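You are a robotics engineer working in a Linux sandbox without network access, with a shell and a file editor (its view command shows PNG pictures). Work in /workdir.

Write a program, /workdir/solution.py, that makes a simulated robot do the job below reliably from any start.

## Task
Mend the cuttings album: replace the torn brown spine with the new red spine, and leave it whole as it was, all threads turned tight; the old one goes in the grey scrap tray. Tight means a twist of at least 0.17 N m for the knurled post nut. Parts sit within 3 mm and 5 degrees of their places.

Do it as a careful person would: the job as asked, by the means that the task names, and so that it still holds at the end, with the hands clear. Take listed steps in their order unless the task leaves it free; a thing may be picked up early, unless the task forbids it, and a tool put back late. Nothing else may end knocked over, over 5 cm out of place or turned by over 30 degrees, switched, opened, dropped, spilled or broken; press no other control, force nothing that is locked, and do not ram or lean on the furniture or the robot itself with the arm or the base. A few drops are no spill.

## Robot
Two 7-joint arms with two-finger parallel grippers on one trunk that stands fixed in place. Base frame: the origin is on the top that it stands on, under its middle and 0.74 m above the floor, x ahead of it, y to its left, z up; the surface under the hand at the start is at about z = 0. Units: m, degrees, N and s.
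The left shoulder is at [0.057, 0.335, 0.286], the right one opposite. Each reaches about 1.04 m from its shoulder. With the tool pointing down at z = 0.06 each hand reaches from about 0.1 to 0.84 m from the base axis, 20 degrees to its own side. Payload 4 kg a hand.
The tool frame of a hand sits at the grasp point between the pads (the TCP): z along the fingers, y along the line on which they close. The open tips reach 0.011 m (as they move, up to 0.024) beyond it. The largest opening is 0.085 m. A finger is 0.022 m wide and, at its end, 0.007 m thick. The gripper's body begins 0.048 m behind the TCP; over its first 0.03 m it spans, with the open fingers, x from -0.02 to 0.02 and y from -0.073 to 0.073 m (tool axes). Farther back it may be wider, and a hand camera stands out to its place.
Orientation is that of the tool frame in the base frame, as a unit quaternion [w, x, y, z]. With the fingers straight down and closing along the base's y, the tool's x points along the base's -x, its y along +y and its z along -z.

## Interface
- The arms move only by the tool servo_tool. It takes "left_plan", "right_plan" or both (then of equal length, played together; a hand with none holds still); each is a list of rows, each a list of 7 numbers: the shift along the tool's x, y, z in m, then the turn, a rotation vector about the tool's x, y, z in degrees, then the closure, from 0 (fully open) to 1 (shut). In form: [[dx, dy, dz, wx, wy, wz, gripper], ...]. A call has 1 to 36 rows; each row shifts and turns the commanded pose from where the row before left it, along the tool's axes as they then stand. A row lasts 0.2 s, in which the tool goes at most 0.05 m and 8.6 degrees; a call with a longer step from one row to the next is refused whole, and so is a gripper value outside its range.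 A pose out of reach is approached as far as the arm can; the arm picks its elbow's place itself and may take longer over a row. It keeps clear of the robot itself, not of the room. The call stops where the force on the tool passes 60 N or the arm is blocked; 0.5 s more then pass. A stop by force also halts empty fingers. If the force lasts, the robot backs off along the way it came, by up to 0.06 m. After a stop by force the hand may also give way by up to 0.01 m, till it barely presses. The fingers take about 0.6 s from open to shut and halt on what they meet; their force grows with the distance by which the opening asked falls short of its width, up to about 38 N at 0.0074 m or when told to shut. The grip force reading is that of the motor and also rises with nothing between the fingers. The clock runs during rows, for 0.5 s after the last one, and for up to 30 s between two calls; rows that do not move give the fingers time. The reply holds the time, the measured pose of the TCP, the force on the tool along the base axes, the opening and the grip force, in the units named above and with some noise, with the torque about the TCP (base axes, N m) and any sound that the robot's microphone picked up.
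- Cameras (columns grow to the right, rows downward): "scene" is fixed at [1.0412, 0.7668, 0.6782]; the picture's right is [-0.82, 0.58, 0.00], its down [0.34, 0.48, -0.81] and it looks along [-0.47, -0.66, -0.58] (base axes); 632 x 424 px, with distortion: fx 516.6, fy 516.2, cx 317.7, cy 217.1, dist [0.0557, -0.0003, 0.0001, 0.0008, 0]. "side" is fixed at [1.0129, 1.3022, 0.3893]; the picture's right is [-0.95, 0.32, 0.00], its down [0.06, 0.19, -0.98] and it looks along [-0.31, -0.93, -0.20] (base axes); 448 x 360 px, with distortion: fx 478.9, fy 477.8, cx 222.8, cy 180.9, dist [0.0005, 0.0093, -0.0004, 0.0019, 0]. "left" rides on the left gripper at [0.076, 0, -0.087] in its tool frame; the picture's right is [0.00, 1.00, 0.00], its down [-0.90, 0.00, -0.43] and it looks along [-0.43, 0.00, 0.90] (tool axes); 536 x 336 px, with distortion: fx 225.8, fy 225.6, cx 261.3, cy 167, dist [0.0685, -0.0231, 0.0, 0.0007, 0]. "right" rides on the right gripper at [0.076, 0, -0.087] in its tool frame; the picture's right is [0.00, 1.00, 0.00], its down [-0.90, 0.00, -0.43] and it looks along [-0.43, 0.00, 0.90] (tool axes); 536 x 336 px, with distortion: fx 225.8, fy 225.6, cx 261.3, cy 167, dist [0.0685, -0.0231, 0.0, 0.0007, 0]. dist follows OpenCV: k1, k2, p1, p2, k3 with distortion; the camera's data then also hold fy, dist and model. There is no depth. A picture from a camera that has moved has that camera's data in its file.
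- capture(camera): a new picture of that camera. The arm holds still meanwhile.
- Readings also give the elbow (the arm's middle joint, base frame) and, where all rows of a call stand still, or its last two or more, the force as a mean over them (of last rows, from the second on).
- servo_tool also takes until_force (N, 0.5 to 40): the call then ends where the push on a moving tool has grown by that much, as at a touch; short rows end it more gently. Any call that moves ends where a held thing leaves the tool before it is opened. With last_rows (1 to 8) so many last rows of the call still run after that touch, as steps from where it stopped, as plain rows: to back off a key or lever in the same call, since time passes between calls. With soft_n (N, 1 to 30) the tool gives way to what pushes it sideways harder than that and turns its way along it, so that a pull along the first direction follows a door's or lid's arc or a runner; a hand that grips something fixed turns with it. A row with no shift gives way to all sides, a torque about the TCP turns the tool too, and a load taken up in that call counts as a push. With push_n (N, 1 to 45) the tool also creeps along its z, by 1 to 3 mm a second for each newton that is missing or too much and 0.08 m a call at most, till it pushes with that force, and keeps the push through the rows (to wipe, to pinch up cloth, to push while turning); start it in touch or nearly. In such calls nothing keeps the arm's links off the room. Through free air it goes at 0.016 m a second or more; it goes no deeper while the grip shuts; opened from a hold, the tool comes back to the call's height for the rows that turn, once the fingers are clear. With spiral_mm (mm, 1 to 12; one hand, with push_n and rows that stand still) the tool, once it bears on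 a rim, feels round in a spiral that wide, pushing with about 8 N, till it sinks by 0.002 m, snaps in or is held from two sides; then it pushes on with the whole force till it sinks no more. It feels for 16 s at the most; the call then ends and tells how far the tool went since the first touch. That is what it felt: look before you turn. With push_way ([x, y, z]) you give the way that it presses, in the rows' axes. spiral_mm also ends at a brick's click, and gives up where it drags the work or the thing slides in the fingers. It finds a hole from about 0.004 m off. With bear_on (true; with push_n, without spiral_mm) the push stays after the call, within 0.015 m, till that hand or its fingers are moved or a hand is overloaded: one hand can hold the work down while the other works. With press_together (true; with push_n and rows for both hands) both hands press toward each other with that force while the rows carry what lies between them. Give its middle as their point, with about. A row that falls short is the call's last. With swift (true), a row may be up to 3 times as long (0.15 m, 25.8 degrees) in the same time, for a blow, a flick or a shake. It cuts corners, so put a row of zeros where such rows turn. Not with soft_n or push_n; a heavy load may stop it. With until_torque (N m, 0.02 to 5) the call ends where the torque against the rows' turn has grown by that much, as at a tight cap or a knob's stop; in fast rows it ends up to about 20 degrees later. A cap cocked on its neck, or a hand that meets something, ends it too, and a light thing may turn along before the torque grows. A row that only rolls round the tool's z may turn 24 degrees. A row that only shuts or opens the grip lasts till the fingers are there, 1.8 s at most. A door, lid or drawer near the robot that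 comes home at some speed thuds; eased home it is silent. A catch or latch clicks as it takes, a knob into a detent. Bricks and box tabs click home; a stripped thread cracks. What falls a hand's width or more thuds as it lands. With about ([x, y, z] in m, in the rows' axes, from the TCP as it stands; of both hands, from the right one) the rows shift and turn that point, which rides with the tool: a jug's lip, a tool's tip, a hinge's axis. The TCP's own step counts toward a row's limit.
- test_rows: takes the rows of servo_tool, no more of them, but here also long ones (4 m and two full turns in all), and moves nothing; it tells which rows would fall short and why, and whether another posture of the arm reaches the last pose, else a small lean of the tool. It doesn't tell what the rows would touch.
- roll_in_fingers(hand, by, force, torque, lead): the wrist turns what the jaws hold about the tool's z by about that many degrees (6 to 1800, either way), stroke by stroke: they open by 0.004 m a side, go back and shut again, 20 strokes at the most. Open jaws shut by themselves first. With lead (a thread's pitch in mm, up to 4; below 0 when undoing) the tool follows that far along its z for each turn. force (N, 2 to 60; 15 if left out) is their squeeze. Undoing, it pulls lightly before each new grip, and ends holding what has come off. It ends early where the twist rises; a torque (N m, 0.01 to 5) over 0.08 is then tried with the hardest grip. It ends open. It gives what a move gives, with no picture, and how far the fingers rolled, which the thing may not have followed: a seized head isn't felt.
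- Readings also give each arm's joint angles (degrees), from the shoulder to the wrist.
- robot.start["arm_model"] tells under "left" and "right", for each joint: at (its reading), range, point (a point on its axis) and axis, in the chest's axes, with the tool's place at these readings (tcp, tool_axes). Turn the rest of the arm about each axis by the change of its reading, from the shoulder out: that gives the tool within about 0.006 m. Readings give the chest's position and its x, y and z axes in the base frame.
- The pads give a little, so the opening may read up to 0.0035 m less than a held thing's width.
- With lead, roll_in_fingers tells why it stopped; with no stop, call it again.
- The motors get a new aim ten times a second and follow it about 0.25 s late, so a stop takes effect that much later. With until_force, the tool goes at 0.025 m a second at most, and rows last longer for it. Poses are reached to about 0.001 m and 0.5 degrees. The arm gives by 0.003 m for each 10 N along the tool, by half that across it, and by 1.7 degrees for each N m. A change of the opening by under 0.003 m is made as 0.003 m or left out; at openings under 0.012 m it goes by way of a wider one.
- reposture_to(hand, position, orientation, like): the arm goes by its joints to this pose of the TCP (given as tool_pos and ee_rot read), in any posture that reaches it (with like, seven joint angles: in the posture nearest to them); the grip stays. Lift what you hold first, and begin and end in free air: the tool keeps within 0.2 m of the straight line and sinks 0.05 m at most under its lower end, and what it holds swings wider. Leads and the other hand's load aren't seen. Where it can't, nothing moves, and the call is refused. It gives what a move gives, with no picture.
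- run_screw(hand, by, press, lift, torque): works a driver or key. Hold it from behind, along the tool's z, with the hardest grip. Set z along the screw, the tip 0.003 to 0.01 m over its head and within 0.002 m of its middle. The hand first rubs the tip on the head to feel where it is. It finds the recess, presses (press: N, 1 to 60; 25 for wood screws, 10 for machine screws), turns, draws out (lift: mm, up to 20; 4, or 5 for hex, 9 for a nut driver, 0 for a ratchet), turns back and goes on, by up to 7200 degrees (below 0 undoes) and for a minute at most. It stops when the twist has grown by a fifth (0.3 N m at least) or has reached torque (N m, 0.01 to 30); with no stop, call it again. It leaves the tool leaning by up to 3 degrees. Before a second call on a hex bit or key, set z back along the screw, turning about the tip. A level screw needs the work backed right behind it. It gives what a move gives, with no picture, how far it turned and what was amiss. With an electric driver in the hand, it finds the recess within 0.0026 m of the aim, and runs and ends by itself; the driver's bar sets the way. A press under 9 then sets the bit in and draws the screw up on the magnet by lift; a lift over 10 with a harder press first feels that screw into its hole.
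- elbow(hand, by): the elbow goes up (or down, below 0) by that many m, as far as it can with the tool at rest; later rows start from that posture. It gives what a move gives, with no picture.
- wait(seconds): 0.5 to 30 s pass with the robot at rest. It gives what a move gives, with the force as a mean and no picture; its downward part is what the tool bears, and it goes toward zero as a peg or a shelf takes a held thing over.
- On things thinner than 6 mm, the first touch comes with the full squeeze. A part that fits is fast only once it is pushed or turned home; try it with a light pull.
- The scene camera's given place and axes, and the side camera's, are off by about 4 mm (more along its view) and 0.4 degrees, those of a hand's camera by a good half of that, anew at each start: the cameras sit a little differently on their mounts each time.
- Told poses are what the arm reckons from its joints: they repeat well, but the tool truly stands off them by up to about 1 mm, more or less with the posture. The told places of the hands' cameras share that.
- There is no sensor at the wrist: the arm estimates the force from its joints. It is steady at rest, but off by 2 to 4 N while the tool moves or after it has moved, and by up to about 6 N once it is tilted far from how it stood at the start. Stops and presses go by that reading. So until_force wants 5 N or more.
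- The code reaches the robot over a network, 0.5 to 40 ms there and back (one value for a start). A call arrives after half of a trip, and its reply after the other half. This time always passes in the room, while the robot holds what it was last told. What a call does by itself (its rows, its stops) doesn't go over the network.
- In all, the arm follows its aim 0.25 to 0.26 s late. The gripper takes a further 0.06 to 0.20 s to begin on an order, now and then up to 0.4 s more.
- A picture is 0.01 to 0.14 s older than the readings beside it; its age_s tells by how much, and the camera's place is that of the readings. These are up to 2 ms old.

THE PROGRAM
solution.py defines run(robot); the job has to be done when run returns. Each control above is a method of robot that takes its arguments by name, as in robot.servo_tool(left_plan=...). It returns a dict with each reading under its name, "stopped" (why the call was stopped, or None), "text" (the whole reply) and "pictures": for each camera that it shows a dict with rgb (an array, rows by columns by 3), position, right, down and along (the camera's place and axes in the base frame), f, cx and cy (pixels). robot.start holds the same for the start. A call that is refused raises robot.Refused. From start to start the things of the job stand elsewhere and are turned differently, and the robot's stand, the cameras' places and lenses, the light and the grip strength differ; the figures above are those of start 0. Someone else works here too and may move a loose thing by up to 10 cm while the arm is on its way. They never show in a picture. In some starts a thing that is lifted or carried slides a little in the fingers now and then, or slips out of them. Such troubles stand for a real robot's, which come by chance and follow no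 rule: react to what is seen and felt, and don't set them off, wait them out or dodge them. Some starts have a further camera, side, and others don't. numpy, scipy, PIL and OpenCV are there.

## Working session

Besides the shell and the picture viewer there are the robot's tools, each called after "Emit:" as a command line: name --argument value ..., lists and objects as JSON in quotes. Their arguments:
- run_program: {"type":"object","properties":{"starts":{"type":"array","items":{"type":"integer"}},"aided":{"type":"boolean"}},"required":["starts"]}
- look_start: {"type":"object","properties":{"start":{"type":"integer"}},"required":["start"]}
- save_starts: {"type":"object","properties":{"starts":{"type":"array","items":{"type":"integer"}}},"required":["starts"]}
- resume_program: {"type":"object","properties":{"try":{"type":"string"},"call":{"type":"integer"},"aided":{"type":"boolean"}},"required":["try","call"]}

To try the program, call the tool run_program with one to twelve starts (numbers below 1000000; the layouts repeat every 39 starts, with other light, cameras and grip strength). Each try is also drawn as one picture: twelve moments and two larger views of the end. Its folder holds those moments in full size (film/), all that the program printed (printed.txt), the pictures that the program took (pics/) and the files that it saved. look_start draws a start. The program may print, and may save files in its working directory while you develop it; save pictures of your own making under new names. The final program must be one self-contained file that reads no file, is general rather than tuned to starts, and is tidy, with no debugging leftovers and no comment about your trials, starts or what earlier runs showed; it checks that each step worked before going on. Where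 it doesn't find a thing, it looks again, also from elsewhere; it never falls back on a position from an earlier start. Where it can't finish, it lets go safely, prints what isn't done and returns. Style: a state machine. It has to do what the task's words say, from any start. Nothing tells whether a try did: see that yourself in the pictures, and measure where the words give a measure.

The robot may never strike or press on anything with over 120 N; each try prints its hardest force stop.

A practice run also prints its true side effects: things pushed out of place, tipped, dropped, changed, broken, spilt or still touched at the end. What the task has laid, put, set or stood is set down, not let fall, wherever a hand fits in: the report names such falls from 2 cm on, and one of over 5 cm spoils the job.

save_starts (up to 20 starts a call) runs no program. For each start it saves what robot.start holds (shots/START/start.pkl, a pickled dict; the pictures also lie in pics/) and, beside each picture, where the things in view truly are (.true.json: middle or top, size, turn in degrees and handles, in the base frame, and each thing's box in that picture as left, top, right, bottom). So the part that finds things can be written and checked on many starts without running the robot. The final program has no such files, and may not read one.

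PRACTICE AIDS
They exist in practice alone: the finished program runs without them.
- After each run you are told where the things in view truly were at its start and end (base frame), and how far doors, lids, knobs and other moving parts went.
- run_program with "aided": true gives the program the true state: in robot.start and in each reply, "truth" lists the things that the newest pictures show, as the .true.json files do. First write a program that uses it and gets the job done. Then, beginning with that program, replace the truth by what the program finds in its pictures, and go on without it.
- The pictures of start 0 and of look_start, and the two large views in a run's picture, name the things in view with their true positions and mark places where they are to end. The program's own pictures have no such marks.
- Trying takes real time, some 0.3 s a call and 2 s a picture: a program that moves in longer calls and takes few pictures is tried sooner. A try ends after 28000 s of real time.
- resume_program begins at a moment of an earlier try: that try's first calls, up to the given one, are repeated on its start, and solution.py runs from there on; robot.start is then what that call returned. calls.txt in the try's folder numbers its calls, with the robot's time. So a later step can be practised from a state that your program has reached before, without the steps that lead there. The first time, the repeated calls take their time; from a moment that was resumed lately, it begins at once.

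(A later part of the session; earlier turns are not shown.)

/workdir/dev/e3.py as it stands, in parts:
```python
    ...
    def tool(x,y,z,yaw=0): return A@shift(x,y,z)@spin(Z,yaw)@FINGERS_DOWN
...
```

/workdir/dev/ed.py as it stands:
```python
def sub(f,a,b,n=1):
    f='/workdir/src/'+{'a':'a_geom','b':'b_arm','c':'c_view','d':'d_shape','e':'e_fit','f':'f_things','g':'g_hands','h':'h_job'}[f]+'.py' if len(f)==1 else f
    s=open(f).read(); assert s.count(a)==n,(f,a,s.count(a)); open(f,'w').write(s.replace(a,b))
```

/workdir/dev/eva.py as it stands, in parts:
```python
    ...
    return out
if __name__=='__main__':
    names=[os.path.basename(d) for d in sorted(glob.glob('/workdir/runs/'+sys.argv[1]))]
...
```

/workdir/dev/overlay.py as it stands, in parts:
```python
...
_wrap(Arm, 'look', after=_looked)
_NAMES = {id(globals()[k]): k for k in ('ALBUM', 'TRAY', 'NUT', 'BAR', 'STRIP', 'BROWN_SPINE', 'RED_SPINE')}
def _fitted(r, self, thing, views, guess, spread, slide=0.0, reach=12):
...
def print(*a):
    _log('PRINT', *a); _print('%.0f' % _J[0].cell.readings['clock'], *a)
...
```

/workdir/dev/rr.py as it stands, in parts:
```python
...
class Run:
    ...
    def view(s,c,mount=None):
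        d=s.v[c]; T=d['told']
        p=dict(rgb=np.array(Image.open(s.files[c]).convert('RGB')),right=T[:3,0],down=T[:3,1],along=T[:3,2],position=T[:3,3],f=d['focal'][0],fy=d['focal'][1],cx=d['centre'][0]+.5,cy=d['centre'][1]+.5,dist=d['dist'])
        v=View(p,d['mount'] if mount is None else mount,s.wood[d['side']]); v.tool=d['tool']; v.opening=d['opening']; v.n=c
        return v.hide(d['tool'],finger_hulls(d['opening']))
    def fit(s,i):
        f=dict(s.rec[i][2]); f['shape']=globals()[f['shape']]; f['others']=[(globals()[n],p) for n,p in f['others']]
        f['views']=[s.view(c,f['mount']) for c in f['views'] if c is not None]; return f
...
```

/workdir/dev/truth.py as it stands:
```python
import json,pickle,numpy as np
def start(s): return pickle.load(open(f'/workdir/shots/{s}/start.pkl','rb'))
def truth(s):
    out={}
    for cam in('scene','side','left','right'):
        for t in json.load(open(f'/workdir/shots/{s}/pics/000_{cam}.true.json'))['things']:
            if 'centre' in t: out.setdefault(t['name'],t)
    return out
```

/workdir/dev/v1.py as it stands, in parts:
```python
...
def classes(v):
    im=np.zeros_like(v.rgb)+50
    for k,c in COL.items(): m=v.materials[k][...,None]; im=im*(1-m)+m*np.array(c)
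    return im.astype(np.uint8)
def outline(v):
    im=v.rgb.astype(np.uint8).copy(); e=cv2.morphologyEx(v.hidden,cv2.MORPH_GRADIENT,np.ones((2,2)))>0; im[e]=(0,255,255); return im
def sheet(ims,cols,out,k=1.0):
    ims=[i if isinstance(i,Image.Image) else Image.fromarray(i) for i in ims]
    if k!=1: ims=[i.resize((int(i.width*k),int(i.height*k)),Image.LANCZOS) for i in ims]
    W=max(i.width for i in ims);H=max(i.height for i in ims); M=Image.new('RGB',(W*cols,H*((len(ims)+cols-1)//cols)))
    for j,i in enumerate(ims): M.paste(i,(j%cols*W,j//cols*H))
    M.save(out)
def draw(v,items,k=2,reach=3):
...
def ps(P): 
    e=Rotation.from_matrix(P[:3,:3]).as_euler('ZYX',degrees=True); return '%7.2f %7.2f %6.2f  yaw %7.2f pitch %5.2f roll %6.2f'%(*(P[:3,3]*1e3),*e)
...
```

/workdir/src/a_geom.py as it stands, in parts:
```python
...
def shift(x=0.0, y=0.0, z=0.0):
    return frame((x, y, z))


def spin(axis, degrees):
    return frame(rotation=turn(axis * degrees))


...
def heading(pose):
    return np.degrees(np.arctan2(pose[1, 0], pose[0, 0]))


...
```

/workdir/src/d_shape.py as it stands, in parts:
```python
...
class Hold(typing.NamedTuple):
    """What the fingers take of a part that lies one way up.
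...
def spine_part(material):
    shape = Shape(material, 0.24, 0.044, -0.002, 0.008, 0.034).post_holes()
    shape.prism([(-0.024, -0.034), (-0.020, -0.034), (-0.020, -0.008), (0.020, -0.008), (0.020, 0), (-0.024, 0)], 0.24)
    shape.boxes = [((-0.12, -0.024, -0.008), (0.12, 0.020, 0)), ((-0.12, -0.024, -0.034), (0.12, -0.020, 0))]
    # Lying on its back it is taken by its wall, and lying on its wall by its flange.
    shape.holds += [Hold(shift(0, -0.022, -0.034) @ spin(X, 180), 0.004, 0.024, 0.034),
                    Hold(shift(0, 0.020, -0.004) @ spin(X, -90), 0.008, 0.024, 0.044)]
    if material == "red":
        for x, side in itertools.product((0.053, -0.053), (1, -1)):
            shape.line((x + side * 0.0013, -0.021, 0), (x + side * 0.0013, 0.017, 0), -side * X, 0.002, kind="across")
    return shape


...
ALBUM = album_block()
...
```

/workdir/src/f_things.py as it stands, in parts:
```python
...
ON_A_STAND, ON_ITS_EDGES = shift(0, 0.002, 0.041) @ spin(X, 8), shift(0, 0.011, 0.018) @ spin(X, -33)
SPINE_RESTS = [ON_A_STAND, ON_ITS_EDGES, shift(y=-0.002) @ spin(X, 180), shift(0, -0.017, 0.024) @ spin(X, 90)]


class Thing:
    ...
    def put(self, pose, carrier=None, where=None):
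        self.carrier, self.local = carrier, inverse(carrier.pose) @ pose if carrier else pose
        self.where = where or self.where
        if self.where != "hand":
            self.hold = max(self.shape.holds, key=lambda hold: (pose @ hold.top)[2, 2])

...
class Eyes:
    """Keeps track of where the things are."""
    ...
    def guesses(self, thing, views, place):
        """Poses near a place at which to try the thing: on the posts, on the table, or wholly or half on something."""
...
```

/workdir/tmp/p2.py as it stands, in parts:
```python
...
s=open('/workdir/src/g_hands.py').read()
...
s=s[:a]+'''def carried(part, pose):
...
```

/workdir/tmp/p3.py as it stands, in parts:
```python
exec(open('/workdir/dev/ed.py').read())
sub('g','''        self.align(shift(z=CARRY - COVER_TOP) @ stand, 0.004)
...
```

```bash
cd /workdir/runs && d=$(ls -d 018_start74*); grep -a -n "TURN_OVER\|PRINT\|turned\|DROP" $d/log.txt | head -30; awk '($1>=318 && $1<=332)||($1>=388 && $1<=396)' $d/moves.txt | cut -c1-230
```

```text
107: 654.9 #261   DROP red spine in album frame 339.0 -15.9 105.6 y171.7 p-0.6 r43.6
108: 660.3 #264 PRINT Trouble while fitting the red spine: the red spine slipped out of the fingers.
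135: 727.1 #315   TURN_OVER 437.5 345.7 -0.2 y-90.1 p-0.4 r-179.2
136: 745.7 #327 PRINT Trouble while fitting the red spine: the left arm did not get through: it fell short.
157: 821.8 #383   TURN_OVER 438.6 348.6 -0.9 y-89.9 p-0.3 r-179.1
158: 841.5 #394 PRINT Trouble while fitting the red spine: the left arm did not get through: it fell short.
206: 949.4 #476   DROP red spine in album frame 19.1 7.5 106.2 y172.4 p-0.7 r34.3
207: 953.3 #479 PRINT Trouble while fitting the red spine: the red spine slipped out of the fingers.
236: 993.2 #513 PRINT Trouble while fitting the red spine: the red spine slipped out of the fingers.
320:1082.9 #582 PRINT Trouble while fitting the red spine: the red spine slipped out of the fingers.
535:1170.6 #625   TURN_OVER 539.0 64.0 53.3 y-164.2 p-12.0 r86.1
550:1225.3 #666   turned right
683:1818.2 #955 PRINT The album is mended.
318 732.6 servo l n7 | 458.9 100.8 228.8 y-120.1 p-0.1 r0.1 | e -0.5 -0.2 1.5 y0.2 p0.1 r-0.1 | J [ 31  24   2  90  -1  65 -89] el [0.21 0.24 0.67] F [1.1, -0.1, -0.9] w3.6 ["left joints allow a turn about the tool's z of: [320.0,
319 734.4 servo l n6 | 460.3 78.9 228.3 y-164.1 p-0.0 r0.1 | e 1.3 -0.3 0.8 y-0.3 p0.0 r-0.0 | J [ 26  26  -8  88   4  66 -51] el [0.23 0.25 0.66] F [0.6, 2.0, -3.5] w3.6 ["left joints allow a turn about the tool's z of: [280.0, -
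320 735.9 servo l n5 | 458.9 59.4 230.2 y158.4 p-0.1 r-0.1 | e -0.4 0.3 -0.9 y0.1 p-0.1 r0.1 | J [ 22  29 -19  85  10  68 -21] el [0.25 0.26 0.66] F [1.0, 2.4, -2.0] w3.6 ["left joints allow a turn about the tool's z of: [240.0, -
321 737.5 servo l n5 | 459.2 40.4 228.5 y121.6 p-0.1 r-0.1 | e 0.2 0.5 1.0 y0.0 p-0.0 r0.1 | J [ 19  32 -27  82  15  70  10] el [0.27 0.26 0.65] F [-0.2, 1.6, -3.7] w3.6 ["left joints allow a turn about the tool's z of: [200.0, -2
322 738.7 elbow l n0 | 459.0 40.3 228.7 y121.7 p-0.1 r-0.1 | e  | J [ 25  30 -17  83   9  69  15] el [0.25 0.25 0.65] F [-1.9, 0.4, -3.3] w3.6 ['left hand out of reach, approached as far as the arm can: row 1']
323 740.2 servo l n5 | 460.7 22.6 229.8 y84.6 p0.1 r0.1 | e -0.7 -0.9 -0.0 y0.1 p0.1 r-0.1 | J [ 22  33 -26  80  14  71  46] el [0.27 0.25 0.64] F [-0.8, 0.9, -2.0] w3.6 ["left joints allow a turn about the tool's z of: [160.0, -2
324 741.4 elbow l n0 | 460.0 22.2 229.6 y84.7 p0.2 r-0.0 | e  | J [ 28  31 -14  80   8  70  52] el [0.25 0.23 0.65] F [0.0, 0.9, -1.4] w3.6 ['left hand out of reach, approached as far as the arm can: row 1']
325 743.0 servo l n5 | 460.8 3.7 229.7 y47.5 p0.1 r0.2 | e -0.9 -0.4 0.3 y0.1 p0.1 r-0.2 | J [ 25  34 -24  77  14  72  83] el [0.27 0.24 0.64] F [-0.4, 4.0, -1.9] w3.6 ["left joints allow a turn about the tool's z of: [120.0, -310
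326 744.9 servo l n7 | 459.3 3.4 230.6 y47.9 p-41.7 r-0.5 | e -0.2 0.5 -0.7 y-0.2 p3.9 r-0.0 | J [56 40 -9 79 44 83 54] el [0.21 0.11 0.61] F [0.5, 1.2, -2.7] w3.6 ['left hand out of reach, approached as far as the arm can: row 7 
327 745.7 servo l n1 | 459.2 3.3 230.6 y47.8 p-41.4 r-0.5 | e -15.1 0.5 -15.5 y-0.1 p4.2 r0.0 | J [56 40 -9 79 44 83 54] el [0.21 0.11 0.61] F [0.4, 0.9, -2.6] w3.6 ['left hand out of reach, approached as far as the arm can: row 1
328 747.4 servo l n6 | 459.1 3.0 230.3 y47.6 p-0.3 r0.1 | e 0.3 -0.1 0.3 y0.2 p-0.3 r-0.1 | J [ 26  34 -24  77  14  72  82] el [0.27 0.24 0.64] F [1.5, 1.5, -1.7] w3.6 ["left joints allow a turn about the tool's z of: [120.0, -310
329 748.6 servo l n3 | 458.7 100.8 231.1 y56.9 p-0.2 r0.3 | e 0.3 0.5 -0.8 y0.2 p0.1 r-0.2 | J [ 15  26 -22  89  11  67  84] el [0.24 0.29 0.66] F [0.6, 1.2, -0.5] w3.6 ["left joints allow a turn about the tool's z of: [140.0, -33
330 750.1 servo l n5 | 458.5 140.6 230.1 y93.9 p-0.0 r0.2 | e -0.5 0.3 0.9 y-0.3 p0.1 r0.1 | J [ 15  23 -14  93   6  65  55] el [0.22 0.29 0.67] F [0.8, 3.2, -1.8] w3.6 ["left joints allow a turn about the tool's z of: [170.0, -30
331 751.7 servo l n5 | 458.6 180.1 230.7 y130.5 p0.2 r0.1 | e -0.8 -0.1 0.2 y-0.1 p0.3 r0.1 | J [16 20 -6 96  2 63 27] el [0.2  0.29 0.68] F [1.0, 1.7, -0.3] w3.6 ["left joints allow a turn about the tool's z of: [210.0, -270.0]"]
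332 753.3 servo l n5 | 459.7 218.1 231.4 y167.0 p-0.3 r0.2 | e 0.6 0.6 -0.6 y0.1 p-0.2 r-0.0 | J [17 19  3 98 -1 63 -1] el [0.19 0.29 0.68] F [-0.9, 1.4, 0.4] w3.6 ["left joints allow a turn about the tool's z of: [240.0, -240.0]"
388 831.5 servo l n5 | 460.6 60.7 229.3 y158.4 p-0.3 r0.1 | e 0.6 0.2 0.2 y0.2 p-0.3 r-0.0 | J [ 24  29 -16  85   8  68 -19] el [0.24 0.26 0.66] F [0.7, 2.5, -1.7] w3.6 ["left joints allow a turn about the tool's z of: [240.0, -21
389 833.0 servo l n5 | 460.4 42.9 229.9 y122.0 p-0.1 r0.2 | e -0.6 -0.4 -0.2 y-0.4 p-0.1 r-0.2 | J [ 20  31 -24  82  13  70  12] el [0.26 0.26 0.65] F [0.3, 1.2, -0.9] w3.6 ["left joints allow a turn about the tool's z of: [200.0,
390 835.3 servo l n5 | 460.1 22.1 230.2 y84.6 p0.2 r0.1 | e 1.2 0.4 -0.4 y0.1 p0.3 r-0.1 | J [ 17  34 -34  80  19  72  42] el [0.29 0.27 0.63] F [-0.3, 3.2, -0.4] w3.6 ["left joints allow a turn about the tool's z of: [160.0, -280
391 837.2 elbow l n0 | 460.1 22.3 230.0 y84.6 p0.2 r-0.0 | e  | J [36 30 -2 81  1 69 57] el [0.23 0.21 0.65] F [-0.3, 1.1, -2.6] w3.6 ['left hand out of reach, approached as far as the arm can: row 1']
392 838.8 servo l n5 | 461.3 4.6 229.9 y47.5 p-0.1 r-0.2 | e -0.5 -0.1 0.1 y0.2 p-0.1 r0.2 | J [ 32  32 -11  78   6  70  88] el [0.25 0.22 0.64] F [1.5, 0.9, -2.3] w3.6 ["left joints allow a turn about the tool's z of: [120.0, -31
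393 840.7 servo l n7 | 459.9 3.2 229.8 y47.5 p-41.6 r-0.2 | e 1.2 -0.0 -0.9 y0.2 p4.4 r0.0 | J [64 39  4 79 38 79 59] el [0.18 0.09 0.61] F [0.9, 2.0, -2.1] w3.6 ['left hand out of reach, approached as far as the arm can: row 7 (r
394 841.5 servo l n1 | 460.2 3.7 230.0 y47.6 p-41.5 r-0.3 | e -14.2 -0.0 -15.0 y0.0 p4.5 r0.0 | J [64 39  4 79 38 79 59] el [0.18 0.09 0.61] F [1.1, 2.0, -2.0] w3.6 ['left hand out of reach, approached as far as the arm can: row 1
395 844.0 servo l n6 | 461.1 4.7 229.4 y47.6 p-0.3 r0.1 | e -1.3 0.0 0.6 y-0.0 p-0.3 r-0.1 | J [ 33  32 -10  78   6  71  89] el [0.25 0.21 0.64] F [0.9, 1.0, -3.5] w3.6 ["left joints allow a turn about the tool's z of: [120.0, -31
396 845.3 servo l n3 | 460.1 102.0 229.3 y57.1 p-0.1 r0.1 | e 1.1 0.4 0.1 y-0.0 p0.2 r0.0 | J [24 25 -9 90  4 66 90] el [0.22 0.26 0.67] F [1.7, -0.5, -1.1] w3.6 ["left joints allow a turn about the tool's z of: [140.0, -330.0]"]
```

```bash
cd /workdir/runs && d=$(ls -d 018_start72*); awk '$1==436||$1==461' $d/moves.txt | cut -d'|' -f4-; d=$(ls -d 018_start74*); awk '$1==326||$1==393||$1==322' $d/moves.txt | cut -d'|' -f4-; sed -n 242,270p $(ls -d 018_start72*)/log.txt | cut -c1-200
```

```text
 J [59 55 -1 54 40 94 57] el [0.24 0.04 0.52] F [1.6, 2.2, 1.7] w16.0 ['left hand out of reach, approached as far as the arm can: row 4 (row 4: the arm would meet the other arm; short by 0.01 m and 0.0 degrees)', "left joints allow a turn about the tool's z of: [120.0, 0.0]"]
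 J [  0  92 -85  21   5 117 -80] el [0.48 0.34 0.28] F [-1.8, -3.2, 0.1] w26.0 ['left hand out of reach, approached as far as the arm can: row 3 (row 3: joint 6 at its end (1 is at the shoulder); short by 0.005 m and 2.0 degrees)', "left joints allow a turn about the tool's z of: [260.0, -100.0]"]
 J [ 25  30 -17  83   9  69  15] el [0.25 0.25 0.65] F [-1.9, 0.4, -3.3] w3.6 ['left hand out of reach, approached as far as the arm can: row 1']
 J [56 40 -9 79 44 83 54] el [0.21 0.11 0.61] F [0.5, 1.2, -2.7] w3.6 ['left hand out of reach, approached as far as the arm can: row 7 (row 7: the arm would meet the other arm; short by 0.0 m and 4.0 degrees)', "left joints allow a turn about the tool's z of: [130.0, -80.0]"]
 J [64 39  4 79 38 79 59] el [0.18 0.09 0.61] F [0.9, 2.0, -2.1] w3.6 ['left hand out of reach, approached as far as the arm can: row 7 (row 7: the arm would meet the other arm; short by 0.0 m and 5.0 degrees)', "left joints allow a turn about the tool's z of: [130.0, -50.0]"]
 854.7 #415   TURN_OVER 626.2 231.5 -1.4 y-96.1 p0.2 r-178.1
 874.0 #429    fit287 red hand 0.82 d -1.5 0.5 1.5 y-0.1 p-0.1 r-2.1
 874.0 #429    fit288 red hand 0.83 d -1.4 0.4 6.1 y-0.2 p0.2 r-2.0
 874.0 #429    fit289 red hand 0.82 d -1.5 0.6 -3.2 y-0.0 p-0.2 r-2.2
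 874.0 #429    fit290 red hand 0.82 d -1.5 0.5 1.4 y-0.1 p-3.0 r-2.1
 874.0 #429    fit291 red hand 0.82 d -1.4 0.5 1.6 y-0.1 p2.9 r-2.2
 874.0 #429    fit292 red hand 0.82 d -1.6 0.5 1.2 y-0.1 p-7.0 r-2.1
 874.0 #429    fit293 red hand 0.82 d -1.1 0.5 1.7 y-0.1 p6.8 r-2.1
 874.0 #429    fit294 red hand 0.53 d -12.0 0.6 -1.5 y-0.3 p-2.5 r-1.2
 874.0 #429    fit295 red hand 0.30 d 7.6 0.4 1.0 y0.0 p3.2 r-2.2
 874.0 #429   held red spine True 13.2 -22.4 -41.4 y0.0 p-44.9 r179.1 w3.6
 879.2 #434   lowered True -2.3 -0.4 -0.1 y0.2 p0.0 r0.1
 879.2 #434   release red spine loose
 881.4 #436 PRINT Trouble while fitting the red spine: the left arm did not get through: it fell short.
 881.4 #436 RECOVER
 895.9 #450    fit300 album loose 0.93 d -0.2 -0.0 -0.2 y-0.1 p0.0 r0.0
 895.9 #450   identify album True loose 563.5 -11.1 0.0 y65.7 p0.0 r0.0 cpu31
 895.9 #450 FIT_SPINE
 895.9 #450   plan red spine left (0, 0, 0)
 912.0 #459    fit303 album loose 0.00 d 0.0 0.0 0.0 y0.0 p0.0 r0.0
 912.0 #459    fit304 album loose 0.00 d 0.0 0.0 0.0 y0.0 p0.0 r0.0
 912.0 #459    fit305 album loose 0.00 d 0.0 0.0 0.0 y0.0 p0.0 r0.0
 912.0 #459    fit306 album loose 0.00 d 0.0 0.0 0.0 y0.0 p0.0 r0.0
 912.0 #459    fit307 album loose 0.00 d 0.0 0.0 0.0 y0.0 p0.0 r0.0
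 915.3 #461 PRINT Trouble while fitting the red spine: the left arm did not get through: it fell short.
 915.3 #461 RECOVER
 933.7 #475    fit312 album loose 0.91 d -0.2 0.1 -0.2 y-0.0 p0.0 r0.0
 933.7 #475   identify album True loose 563.3 -11.3 0.0 y65.7 p0.0 r0.0 cpu32
 933.7 #475 FIT_SPINE
```

```bash
cd /workdir/runs && for s in 62 68 66; do d=$(ls -d 018_start$s*); echo == $s; grep -a "TURN_OVER\|PRINT\|turned\|DROP\|identify" $d/log.txt | cut -c1-150 | head -24; done; cat ../dev/v1.py
```

```text
== 62
 599.3 #209   identify scrap tray True loose 506.7 -429.9 0.0 y80.1 p0.0 r0.0 cpu4
 621.0 #225   DROP brown spine in album frame -69.9 91.9 104.2 y-1.0 p-0.2 r40.5
 625.7 #228 PRINT Trouble while putting the brown spine in the tray: the brown spine slipped out of the fingers.
 637.9 #239   identify album True loose 686.1 -106.9 0.0 y83.5 p0.0 r0.0 cpu7
 649.9 #249   identify brown spine False lost 641.8 -155.1 134.2 y82.6 p-0.4 r5.7 cpu23
 684.3 #265   identify brown spine False lost 641.8 -155.1 134.2 y82.6 p-0.4 r5.7 cpu23
 696.2 #274   identify brown spine False lost 641.8 -155.1 134.2 y82.6 p-0.4 r5.7 cpu42
 722.0 #281   identify brown spine False lost 641.8 -155.1 134.2 y82.6 p-0.4 r5.7 cpu43
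 729.6 #288   identify brown spine False lost 641.8 -155.1 134.2 y82.6 p-0.4 r5.7 cpu43
 729.6 #288 PRINT Trouble while clearing the hand after trouble: the brown spine is nowhere to be seen.
 741.0 #299   identify album True loose 686.4 -106.9 0.0 y83.4 p0.0 r0.0 cpu45
 754.2 #310   identify brown spine False lost 641.8 -155.1 134.2 y82.6 p-0.4 r5.7 cpu61
 786.7 #325   identify brown spine False lost 641.8 -155.1 134.2 y82.6 p-0.4 r5.7 cpu62
 797.8 #335   identify brown spine False lost 641.8 -155.1 134.2 y82.6 p-0.4 r5.7 cpu78
 821.4 #342   identify brown spine False lost 641.8 -155.1 134.2 y82.6 p-0.4 r5.7 cpu78
 829.8 #349   identify brown spine False lost 641.8 -155.1 134.2 y82.6 p-0.4 r5.7 cpu94
 829.8 #349 PRINT Trouble while clearing the hand after trouble: the brown spine is nowhere to be seen.
 857.3 #360   identify album True loose 686.2 -106.8 0.0 y83.4 p0.0 r0.0 cpu95
 869.9 #371   identify brown spine False lost 641.8 -155.1 134.2 y82.6 p-0.4 r5.7 cpu111
 901.4 #385   identify brown spine False lost 641.8 -155.1 134.2 y82.6 p-0.4 r5.7 cpu111
 913.4 #396   identify brown spine False lost 641.8 -155.1 134.2 y82.6 p-0.4 r5.7 cpu129
 938.1 #404   identify brown spine False lost 641.8 -155.1 134.2 y82.6 p-0.4 r5.7 cpu129
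 945.0 #411   identify brown spine False lost 641.8 -155.1 134.2 y82.6 p-0.4 r5.7 cpu145
 945.0 #411 PRINT Trouble while clearing the hand after trouble: the brown spine is nowhere to be seen.
== 68
 598.6 #218   identify scrap tray True loose 441.0 -345.3 0.0 y90.8 p0.0 r0.0 cpu4
 627.0 #237   DROP brown spine in album frame -198.8 7.6 105.8 y19.7 p0.2 r36.1
 631.6 #240 PRINT Trouble while putting the brown spine in the tray: the brown spine slipped out of the fingers.
 648.2 #253   identify album True loose 518.8 -9.2 0.0 y65.2 p0.0 r0.0 cpu5
 658.3 #263   identify brown spine False lost 427.3 -187.0 136.5 y84.3 p0.4 r1.3 cpu18
 684.1 #277   identify brown spine False lost 427.3 -187.0 136.5 y84.3 p0.4 r1.3 cpu34
 709.4 #285   identify brown spine False lost 427.3 -187.0 136.5 y84.3 p0.4 r1.3 cpu49
 733.2 #294   identify brown spine False lost 427.3 -187.0 136.5 y84.3 p0.4 r1.3 cpu62
 754.0 #302   identify brown spine False lost 427.3 -187.0 136.5 y84.3 p0.4 r1.3 cpu75
 754.0 #302 PRINT Trouble while clearing the hand after trouble: the brown spine is nowhere to be seen.
 780.6 #313   identify album True loose 518.8 -9.2 0.0 y65.2 p0.0 r0.0 cpu75
 790.9 #323   identify brown spine False lost 427.3 -187.0 136.5 y84.3 p0.4 r1.3 cpu87
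 815.5 #337   identify brown spine False lost 427.3 -187.0 136.5 y84.3 p0.4 r1.3 cpu100
 837.2 #345   identify brown spine False lost 427.3 -187.0 136.5 y84.3 p0.4 r1.3 cpu113
 857.4 #352   identify brown spine False lost 427.3 -187.0 136.5 y84.3 p0.4 r1.3 cpu126
 881.0 #361   identify brown spine False lost 427.3 -187.0 136.5 y84.3 p0.4 r1.3 cpu140
 881.0 #361 PRINT Trouble while clearing the hand after trouble: the brown spine is nowhere to be seen.
 904.1 #370   identify album True loose 518.7 -9.2 0.0 y65.2 p0.0 r0.0 cpu140
 915.7 #380   identify brown spine False lost 427.3 -187.0 136.5 y84.3 p0.4 r1.3 cpu152
 940.6 #394   identify brown spine False lost 427.3 -187.0 136.5 y84.3 p0.4 r1.3 cpu166
 962.2 #402   identify brown spine False lost 427.3 -187.0 136.5 y84.3 p0.4 r1.3 cpu179
 986.8 #412   identify brown spine False lost 427.3 -187.0 136.5 y84.3 p0.4 r1.3 cpu195
1012.1 #422   identify brown spine False lost 427.3 -187.0 136.5 y84.3 p0.4 r1.3 cpu209
1012.1 #422 PRINT Trouble while clearing the hand after trouble: the brown spine is nowhere to be seen.
== 66
 578.7 #207   identify scrap tray True loose 558.2 -220.9 0.0 y-78.9 p0.0 r0.0 cpu4
 609.1 #227   DROP brown spine in album frame -59.2 16.9 104.7 y-1.0 p0.1 r-39.5
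 613.4 #230 PRINT Trouble while putting the brown spine in the tray: the brown spine slipped out of the fingers.
 626.0 #242   identify album True loose 579.1 132.0 0.0 y105.6 p0.0 r0.0 cpu6
 638.7 #253   identify brown spine True loose 577.9 71.7 51.4 y98.6 p0.1 r-49.0 cpu22
 668.7 #265   identify scrap tray True loose 558.0 -221.0 0.0 y-79.6 p0.0 r0.0 cpu22
 708.2 #294 PRINT Trouble while putting the brown spine in the tray: the tray does not stay where it was seen.
 733.9 #317   identify album True loose 579.0 131.9 0.0 y105.6 p0.0 r0.0 cpu25
 748.5 #330   identify scrap tray True loose 558.0 -220.8 0.0 y-79.7 p0.0 r0.0 cpu25
 796.1 #367   identify red spine True loose 499.3 438.9 42.3 y121.9 p-0.0 r1.2 cpu26
 821.9 #386   DROP red spine in album frame 94.9 -1.6 106.7 y5.0 p0.5 r34.5
 826.5 #389 PRINT Trouble while fitting the red spine: the red spine slipped out of the fingers.
 841.0 #402   identify album True loose 579.1 132.4 0.0 y105.6 p0.0 r0.0 cpu30
 854.8 #412   identify red spine True loose 531.1 226.6 51.6 y105.5 p10.0 r-34.4 cpu34
 885.5 #432   DROP red spine in album frame 86.4 20.4 108.3 y-65.5 p0.5 r37.9
 890.0 #435 PRINT Trouble while fitting the red spine: the red spine slipped out of the fingers.
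 900.0 #445   identify album True loose 578.9 132.4 0.0 y105.7 p0.0 r0.0 cpu38
 910.5 #453   identify red spine False lost 542.7 207.1 136.7 y40.6 p0.7 r-0.5 cpu52
 944.0 #470   identify red spine False lost 542.7 207.1 136.7 y40.6 p0.7 r-0.5 cpu64
 965.1 #478   identify red spine False lost 542.7 207.1 136.7 y40.6 p0.7 r-0.5 cpu78
 965.1 #478 PRINT Trouble while clearing the hand after trouble: the red spine is nowhere to be seen.
 987.4 #487   identify album True loose 578.8 132.2 0.0 y105.7 p0.0 r0.0 cpu81
 999.4 #496   identify red spine False lost 542.7 207.1 136.7 y40.6 p0.7 r-0.5 cpu97
1032.8 #512   identify red spine False lost 542.7 207.1 136.7 y40.6 p0.7 r-0.5 cpu109
exec(open('/workdir/dev/lib.py').read())
def tool_of(p):
    r=p['read']; s=p['cam']; w,x,y,z=r[s+'_ee_rot']; return frame(r[s+'_tool_pos'],Rotation.from_quat([x,y,z,w]).as_matrix()),r[s+'_grip_width']
def view(p,mount=np.eye(4)):
    v=View(p,mount)
    if p.get('cam') in('left','right'): T,w=tool_of(p); v.hide(T,finger_hulls(w))
    return v
COL=dict(cover=(0,90,0),green=(0,255,0),pale=(255,255,255),grey=(0,0,255),brass=(255,220,0),brown=(150,70,20),red=(255,0,0))
def classes(v):
    im=np.zeros_like(v.rgb)+50
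    for k,c in COL.items(): m=v.materials[k][...,None]; im=im*(1-m)+m*np.array(c)
    return im.astype(np.uint8)
def outline(v):
    im=v.rgb.astype(np.uint8).copy(); e=cv2.morphologyEx(v.hidden,cv2.MORPH_GRADIENT,np.ones((2,2)))>0; im[e]=(0,255,255); return im
def sheet(ims,cols,out,k=1.0):
    ims=[i if isinstance(i,Image.Image) else Image.fromarray(i) for i in ims]
    if k!=1: ims=[i.resize((int(i.width*k),int(i.height*k)),Image.LANCZOS) for i in ims]
    W=max(i.width for i in ims);H=max(i.height for i in ims); M=Image.new('RGB',(W*cols,H*((len(ims)+cols-1)//cols)))
    for j,i in enumerate(ims): M.paste(i,(j%cols*W,j//cols*H))
    M.save(out)
def draw(v,items,k=2,reach=3):
    im=Image.fromarray(v.rgb.astype(np.uint8)).resize((v.size[0]*k,v.size[1]*k),Image.LANCZOS); d=ImageDraw.Draw(im)
    for shape,pose,others in items:
        t=Trace(v,shape,pose,reach,others)
        if not len(t.points): continue
        m,w=t.nearest()
        for p,mm,ww in zip(t.pixels,m,w):
            u=(p+0.5)*k-0.5; c='cyan' if abs(mm)<0.8 and ww>0.15 else 'magenta'
            d.ellipse([u[0]-1,u[1]-1,u[0]+1,u[1]+1],fill=c)
    return im
def ps(P): 
    e=Rotation.from_matrix(P[:3,:3]).as_euler('ZYX',degrees=True); return '%7.2f %7.2f %6.2f  yaw %7.2f pitch %5.2f roll %6.2f'%(*(P[:3,3]*1e3),*e)
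def oth(A): return [(BROWN_SPINE,A@shift(z=.04)),(STRIP,A@shift(z=.046)),(BAR,A@shift(z=.054)),(NUT,A@shift(.075,0,.064)),(NUT,A@shift(-.075,0,.064))]
def mount_of(L,s,cam,tags=('cal','album')):
    V=[view(p) for p in L if p['cam']==cam and p['tag'] in tags]; A0=true_album(truth(s))
    A=fit_edges(V,ALBUM,A0,[.01,.01,0,0,0,3],[12,8,4,3,2,2],oth(A0),[.003,.003,.004,.3,.3,.3]); return V[0].mount,A
```

```bash
cd /workdir && cat > tmp/a1.py <<'E'
exec(open('/workdir/dev/rr.py').read())
ims=[]
for n,cs in (('018_start62',(240,275)),('018_start68',(254,278)),('018_start66',(446,471))):
    r=Run(n); vs=[c for c in r.v if cs[0]<c<=cs[1]]; print(n,vs)
    for c in vs[:2]:
        v=r.view(c); ims+= [outline(v)]
    ims.append(classes(v))
sheet(ims,3,'tmp/s.png')
E
python3 tmp/a1.py
```

```text
018_start62 [244, 249, 254, 255, 260, 265, 270, 274]
018_start68 [258, 263, 268, 269, 273, 277]
018_start66 [448, 453, 460, 461, 466, 470]
```

View /workdir/tmp/s.png

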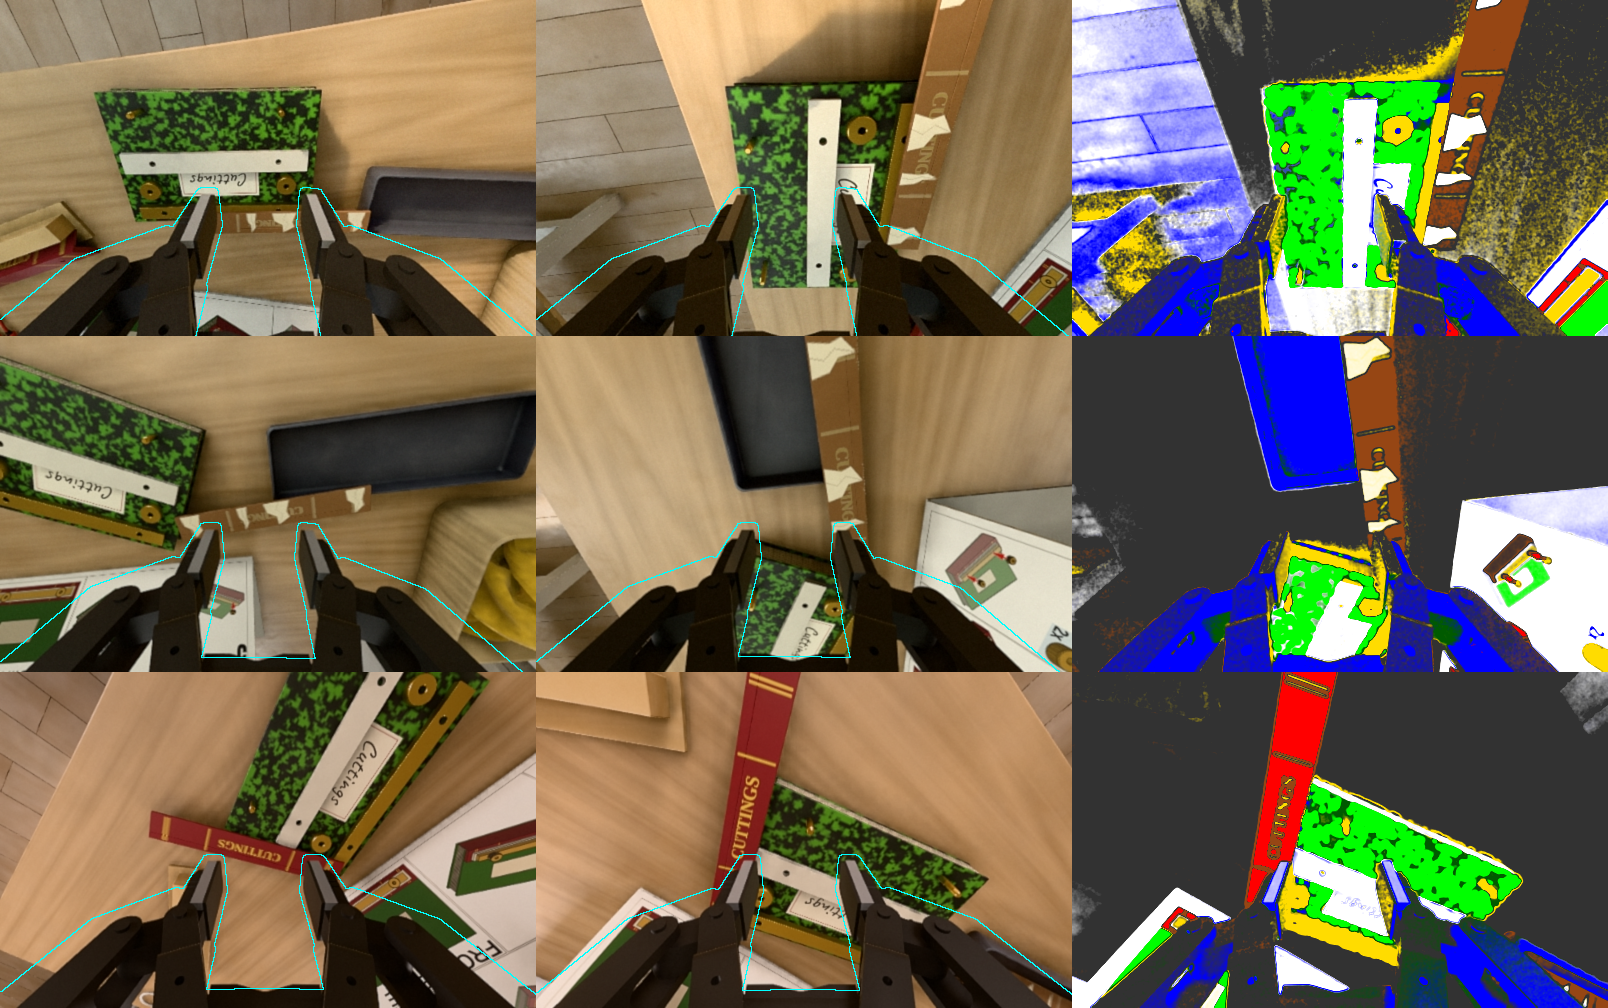

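```bash
cd /workdir && cat dev/ed.py && cat > tmp/e1.py <<'E'
exec(open('/workdir/dev/ed.py').read())
sub('d','''    # Lying on its back it is taken by its wall, and lying on its wall by its flange.
    shape.holds += [Hold(shift(0, -0.022, -0.034) @ spin(X, 180), 0.004, 0.024, 0.034),
                    Hold(shift(0, 0.020, -0.004) @ spin(X, -90), 0.008, 0.024, 0.044)]
''','''    shape.holds += [Hold(shift(0, -0.022, -0.034) @ spin(X, 180), 0.004, 0.024, 0.034),  # on its back
                    Hold(shift(0, 0.020, -0.004) @ spin(X, -90), 0.008, 0.024, 0.044),  # on its wall
                    Hold(shift(0, -0.024, -0.017) @ spin(X, 90), 0.034, 0.012, 0.044)]  # with its wall on top
''')
sub('f','''SPINE_RESTS = [ON_A_STAND, ON_ITS_EDGES, shift(y=-0.002) @ spin(X, 180), shift(0, -0.017, 0.024) @ spin(X, 90)]
''','''SPINE_RESTS = [ON_A_STAND, ON_ITS_EDGES, shift(y=-0.002) @ spin(X, 180),
               shift(0, -0.017, 0.024) @ spin(X, 90), shift(0, 0.017, 0.020) @ spin(X, -90)]
''')
E
python3 tmp/e1.py; cat dev/lib.py | head -30; cat > tmp/a2.py <<'E'
exec(open('/workdir/dev/rr.py').read())
import sys
def reident(n,call,name,show=True):
    r=Run(n)
    fits=[(i,d) for i,(k,c,d) in enumerate(r.rec) if k=='fit' and c==call and d['shape']==name]
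    f=r.fit(fits[0][0]); e=Eyes(None)
    A=[p for s,p in f['others'] if s is ALBUM][0]; e.album.put(A,None,'loose'); e.tray.put(shift(5,5),None,'loose')
    for p in e.parts: p.where='unknown'
    rest=[(s,p) for s,p in f['others'] if s is not ALBUM]
    for s,p in rest:
        t=[t for t in e.parts if t.shape is s and t.where=='unknown'][0]; t.put(p,None,'loose')
    th=e.old if name=='BROWN_SPINE' else e.new; th.where='lost'
    place=shift(*f['views'][-1].tool[:2,3])@spin(Z,heading(f['views'][-1].tool))
    out=[]
    for g in e.guesses(th,f['views'],place):
        p,s=e.fit(th,f['views'],g,(0.01,0.008,0.008,12,4),0.024); out.append((s,p,g))
    out.sort(key=lambda o:-o[0]); print(n,call,len(out),'guesses')
    for s,p,g in out[:6]: print('  %.2f'%s,ps(p))
    return [draw(v,[(th.shape,out[0][1],f['others'])],1) for v in f['views']]
if __name__=='__main__':
    ims=[]
    for a in (('018_start62',249,'BROWN_SPINE'),('018_start68',263,'BROWN_SPINE'),('018_start66',453,'RED_SPINE')): ims+=reident(*a)
    sheet(ims,2,'tmp/s.png',1.3)
E
time python3 tmp/a2.py
```

```text
def sub(f,a,b,n=1):
    f='/workdir/src/'+{'a':'a_geom','b':'b_arm','c':'c_view','d':'d_shape','e':'e_fit','f':'f_things','g':'g_hands','h':'h_job'}[f]+'.py' if len(f)==1 else f
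    s=open(f).read(); assert s.count(a)==n,(f,a,s.count(a)); open(f,'w').write(s.replace(a,b))
import glob,pickle,sys,os
for f in sorted(glob.glob('/workdir/src/*.py')): exec(compile(open(f).read(),f,'exec'))
sys.path.insert(0,'/workdir/dev')
from truth import *
from PIL import Image,ImageDraw
np.set_printoptions(precision=4,suppress=True,linewidth=170)
def log(run): return pickle.load(open(glob.glob(f'/workdir/runs/{run}*/log.pkl')[0],'rb'))
def ortho(v,F,xr,yr,res):
    xs=np.arange(xr[0],xr[1],res); ys=np.arange(yr[1],yr[0],-res)
    P=np.stack([*np.meshgrid(xs,ys),np.zeros((len(ys),len(xs)))],-1)
    return v.sample(v.project(apply(F,P))).clip(0,255).astype(np.uint8)
def ruler(im,xr,yr,res,step=0.01):
    im=Image.fromarray(im); d=ImageDraw.Draw(im)
    for x in np.arange(np.ceil(xr[0]/step)*step,xr[1],step):
        u=(x-xr[0])/res; d.line([(u,0),(u,8)],fill='cyan'); d.text((u+2,8),'%d'%round(x*1e3),fill='cyan')
    for y in np.arange(np.ceil(yr[0]/step)*step,yr[1],step):
        u=(yr[1]-y)/res; d.line([(0,u),(8,u)],fill='cyan'); d.text((10,u-5),'%d'%round(y*1e3),fill='cyan')
    return im
def stack(ims,out,vertical=True):
    ims=[i if isinstance(i,Image.Image) else Image.fromarray(i) for i in ims]
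    W=max(i.width for i in ims) if vertical else sum(i.width for i in ims); H=sum(i.height for i in ims) if vertical else max(i.height for i in ims)
    M=Image.new('RGB',(W,H)); o=0
    for i in ims: M.paste(i,(0,o) if vertical else (o,0)); o+=i.height if vertical else i.width
    M.save(out)
def true_album(t):
    b=t['brass clamp bar']; k=t['green album block']
    p=(np.array(b['centre'])+apply(shift(*k['centre'])@spin(Z,k['yaw']),[0,-0.066,0]))/2
    return shift(*p[:2],0)@spin(Z,k['yaw'])
def true_red(s):
    th=s['tilt'] if s['centre'][2]<0.015 else -s['tilt']
018_start62 249 113 guesses
  0.84  513.33 -162.52  17.66  yaw   83.04 pitch -0.34 roll -91.24
  0.78  514.94 -161.78  18.27  yaw   83.64 pitch  0.13 roll -93.81
  0.77  515.16 -161.10  18.52  yaw   84.18 pitch  1.14 roll -93.64
  0.46  511.23 -163.80  38.06  yaw  -99.14 pitch -8.95 roll  82.68
  0.45  531.78 -154.17  48.39  yaw  -93.77 pitch -5.00 roll  26.62
  0.45  544.14 -150.17  12.88  yaw   81.93 pitch -2.06 roll 172.62
018_start68 263 83 guesses
  0.78  367.31 -197.05  18.71  yaw   94.96 pitch  0.27 roll -91.58
  0.78  367.32 -197.04  18.69  yaw   94.96 pitch  0.29 roll -91.61
  0.78  367.31 -197.03  18.68  yaw   94.97 pitch  0.31 roll -91.61
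  0.78  367.31 -197.05  18.72  yaw   94.95 pitch  0.25 roll -91.58
  0.49  392.79 -194.39  20.39  yaw  -86.44 pitch  5.82 roll -111.99
  0.49  392.39 -195.27  15.15  yaw  -84.75 pitch -2.82 roll -109.85
018_start66 453 93 guesses
  0.92  518.09  264.41  18.87  yaw   24.19 pitch  0.21 roll -94.31
  0.92  518.09  264.38  18.90  yaw   24.19 pitch  0.23 roll -94.34
  0.92  518.10  264.37  18.91  yaw   24.20 pitch  0.25 roll -94.36
  0.90  518.14  263.97  18.94  yaw   24.20 pitch  0.27 roll -95.28
  0.56  518.55  260.54  66.69  yaw -155.96 pitch  1.32 roll  76.85
  0.56  518.57  260.55  66.69  yaw -155.96 pitch  1.31 roll  76.85
real	0m59.575s
user	0m55.183s
sys	0m0.192s
```

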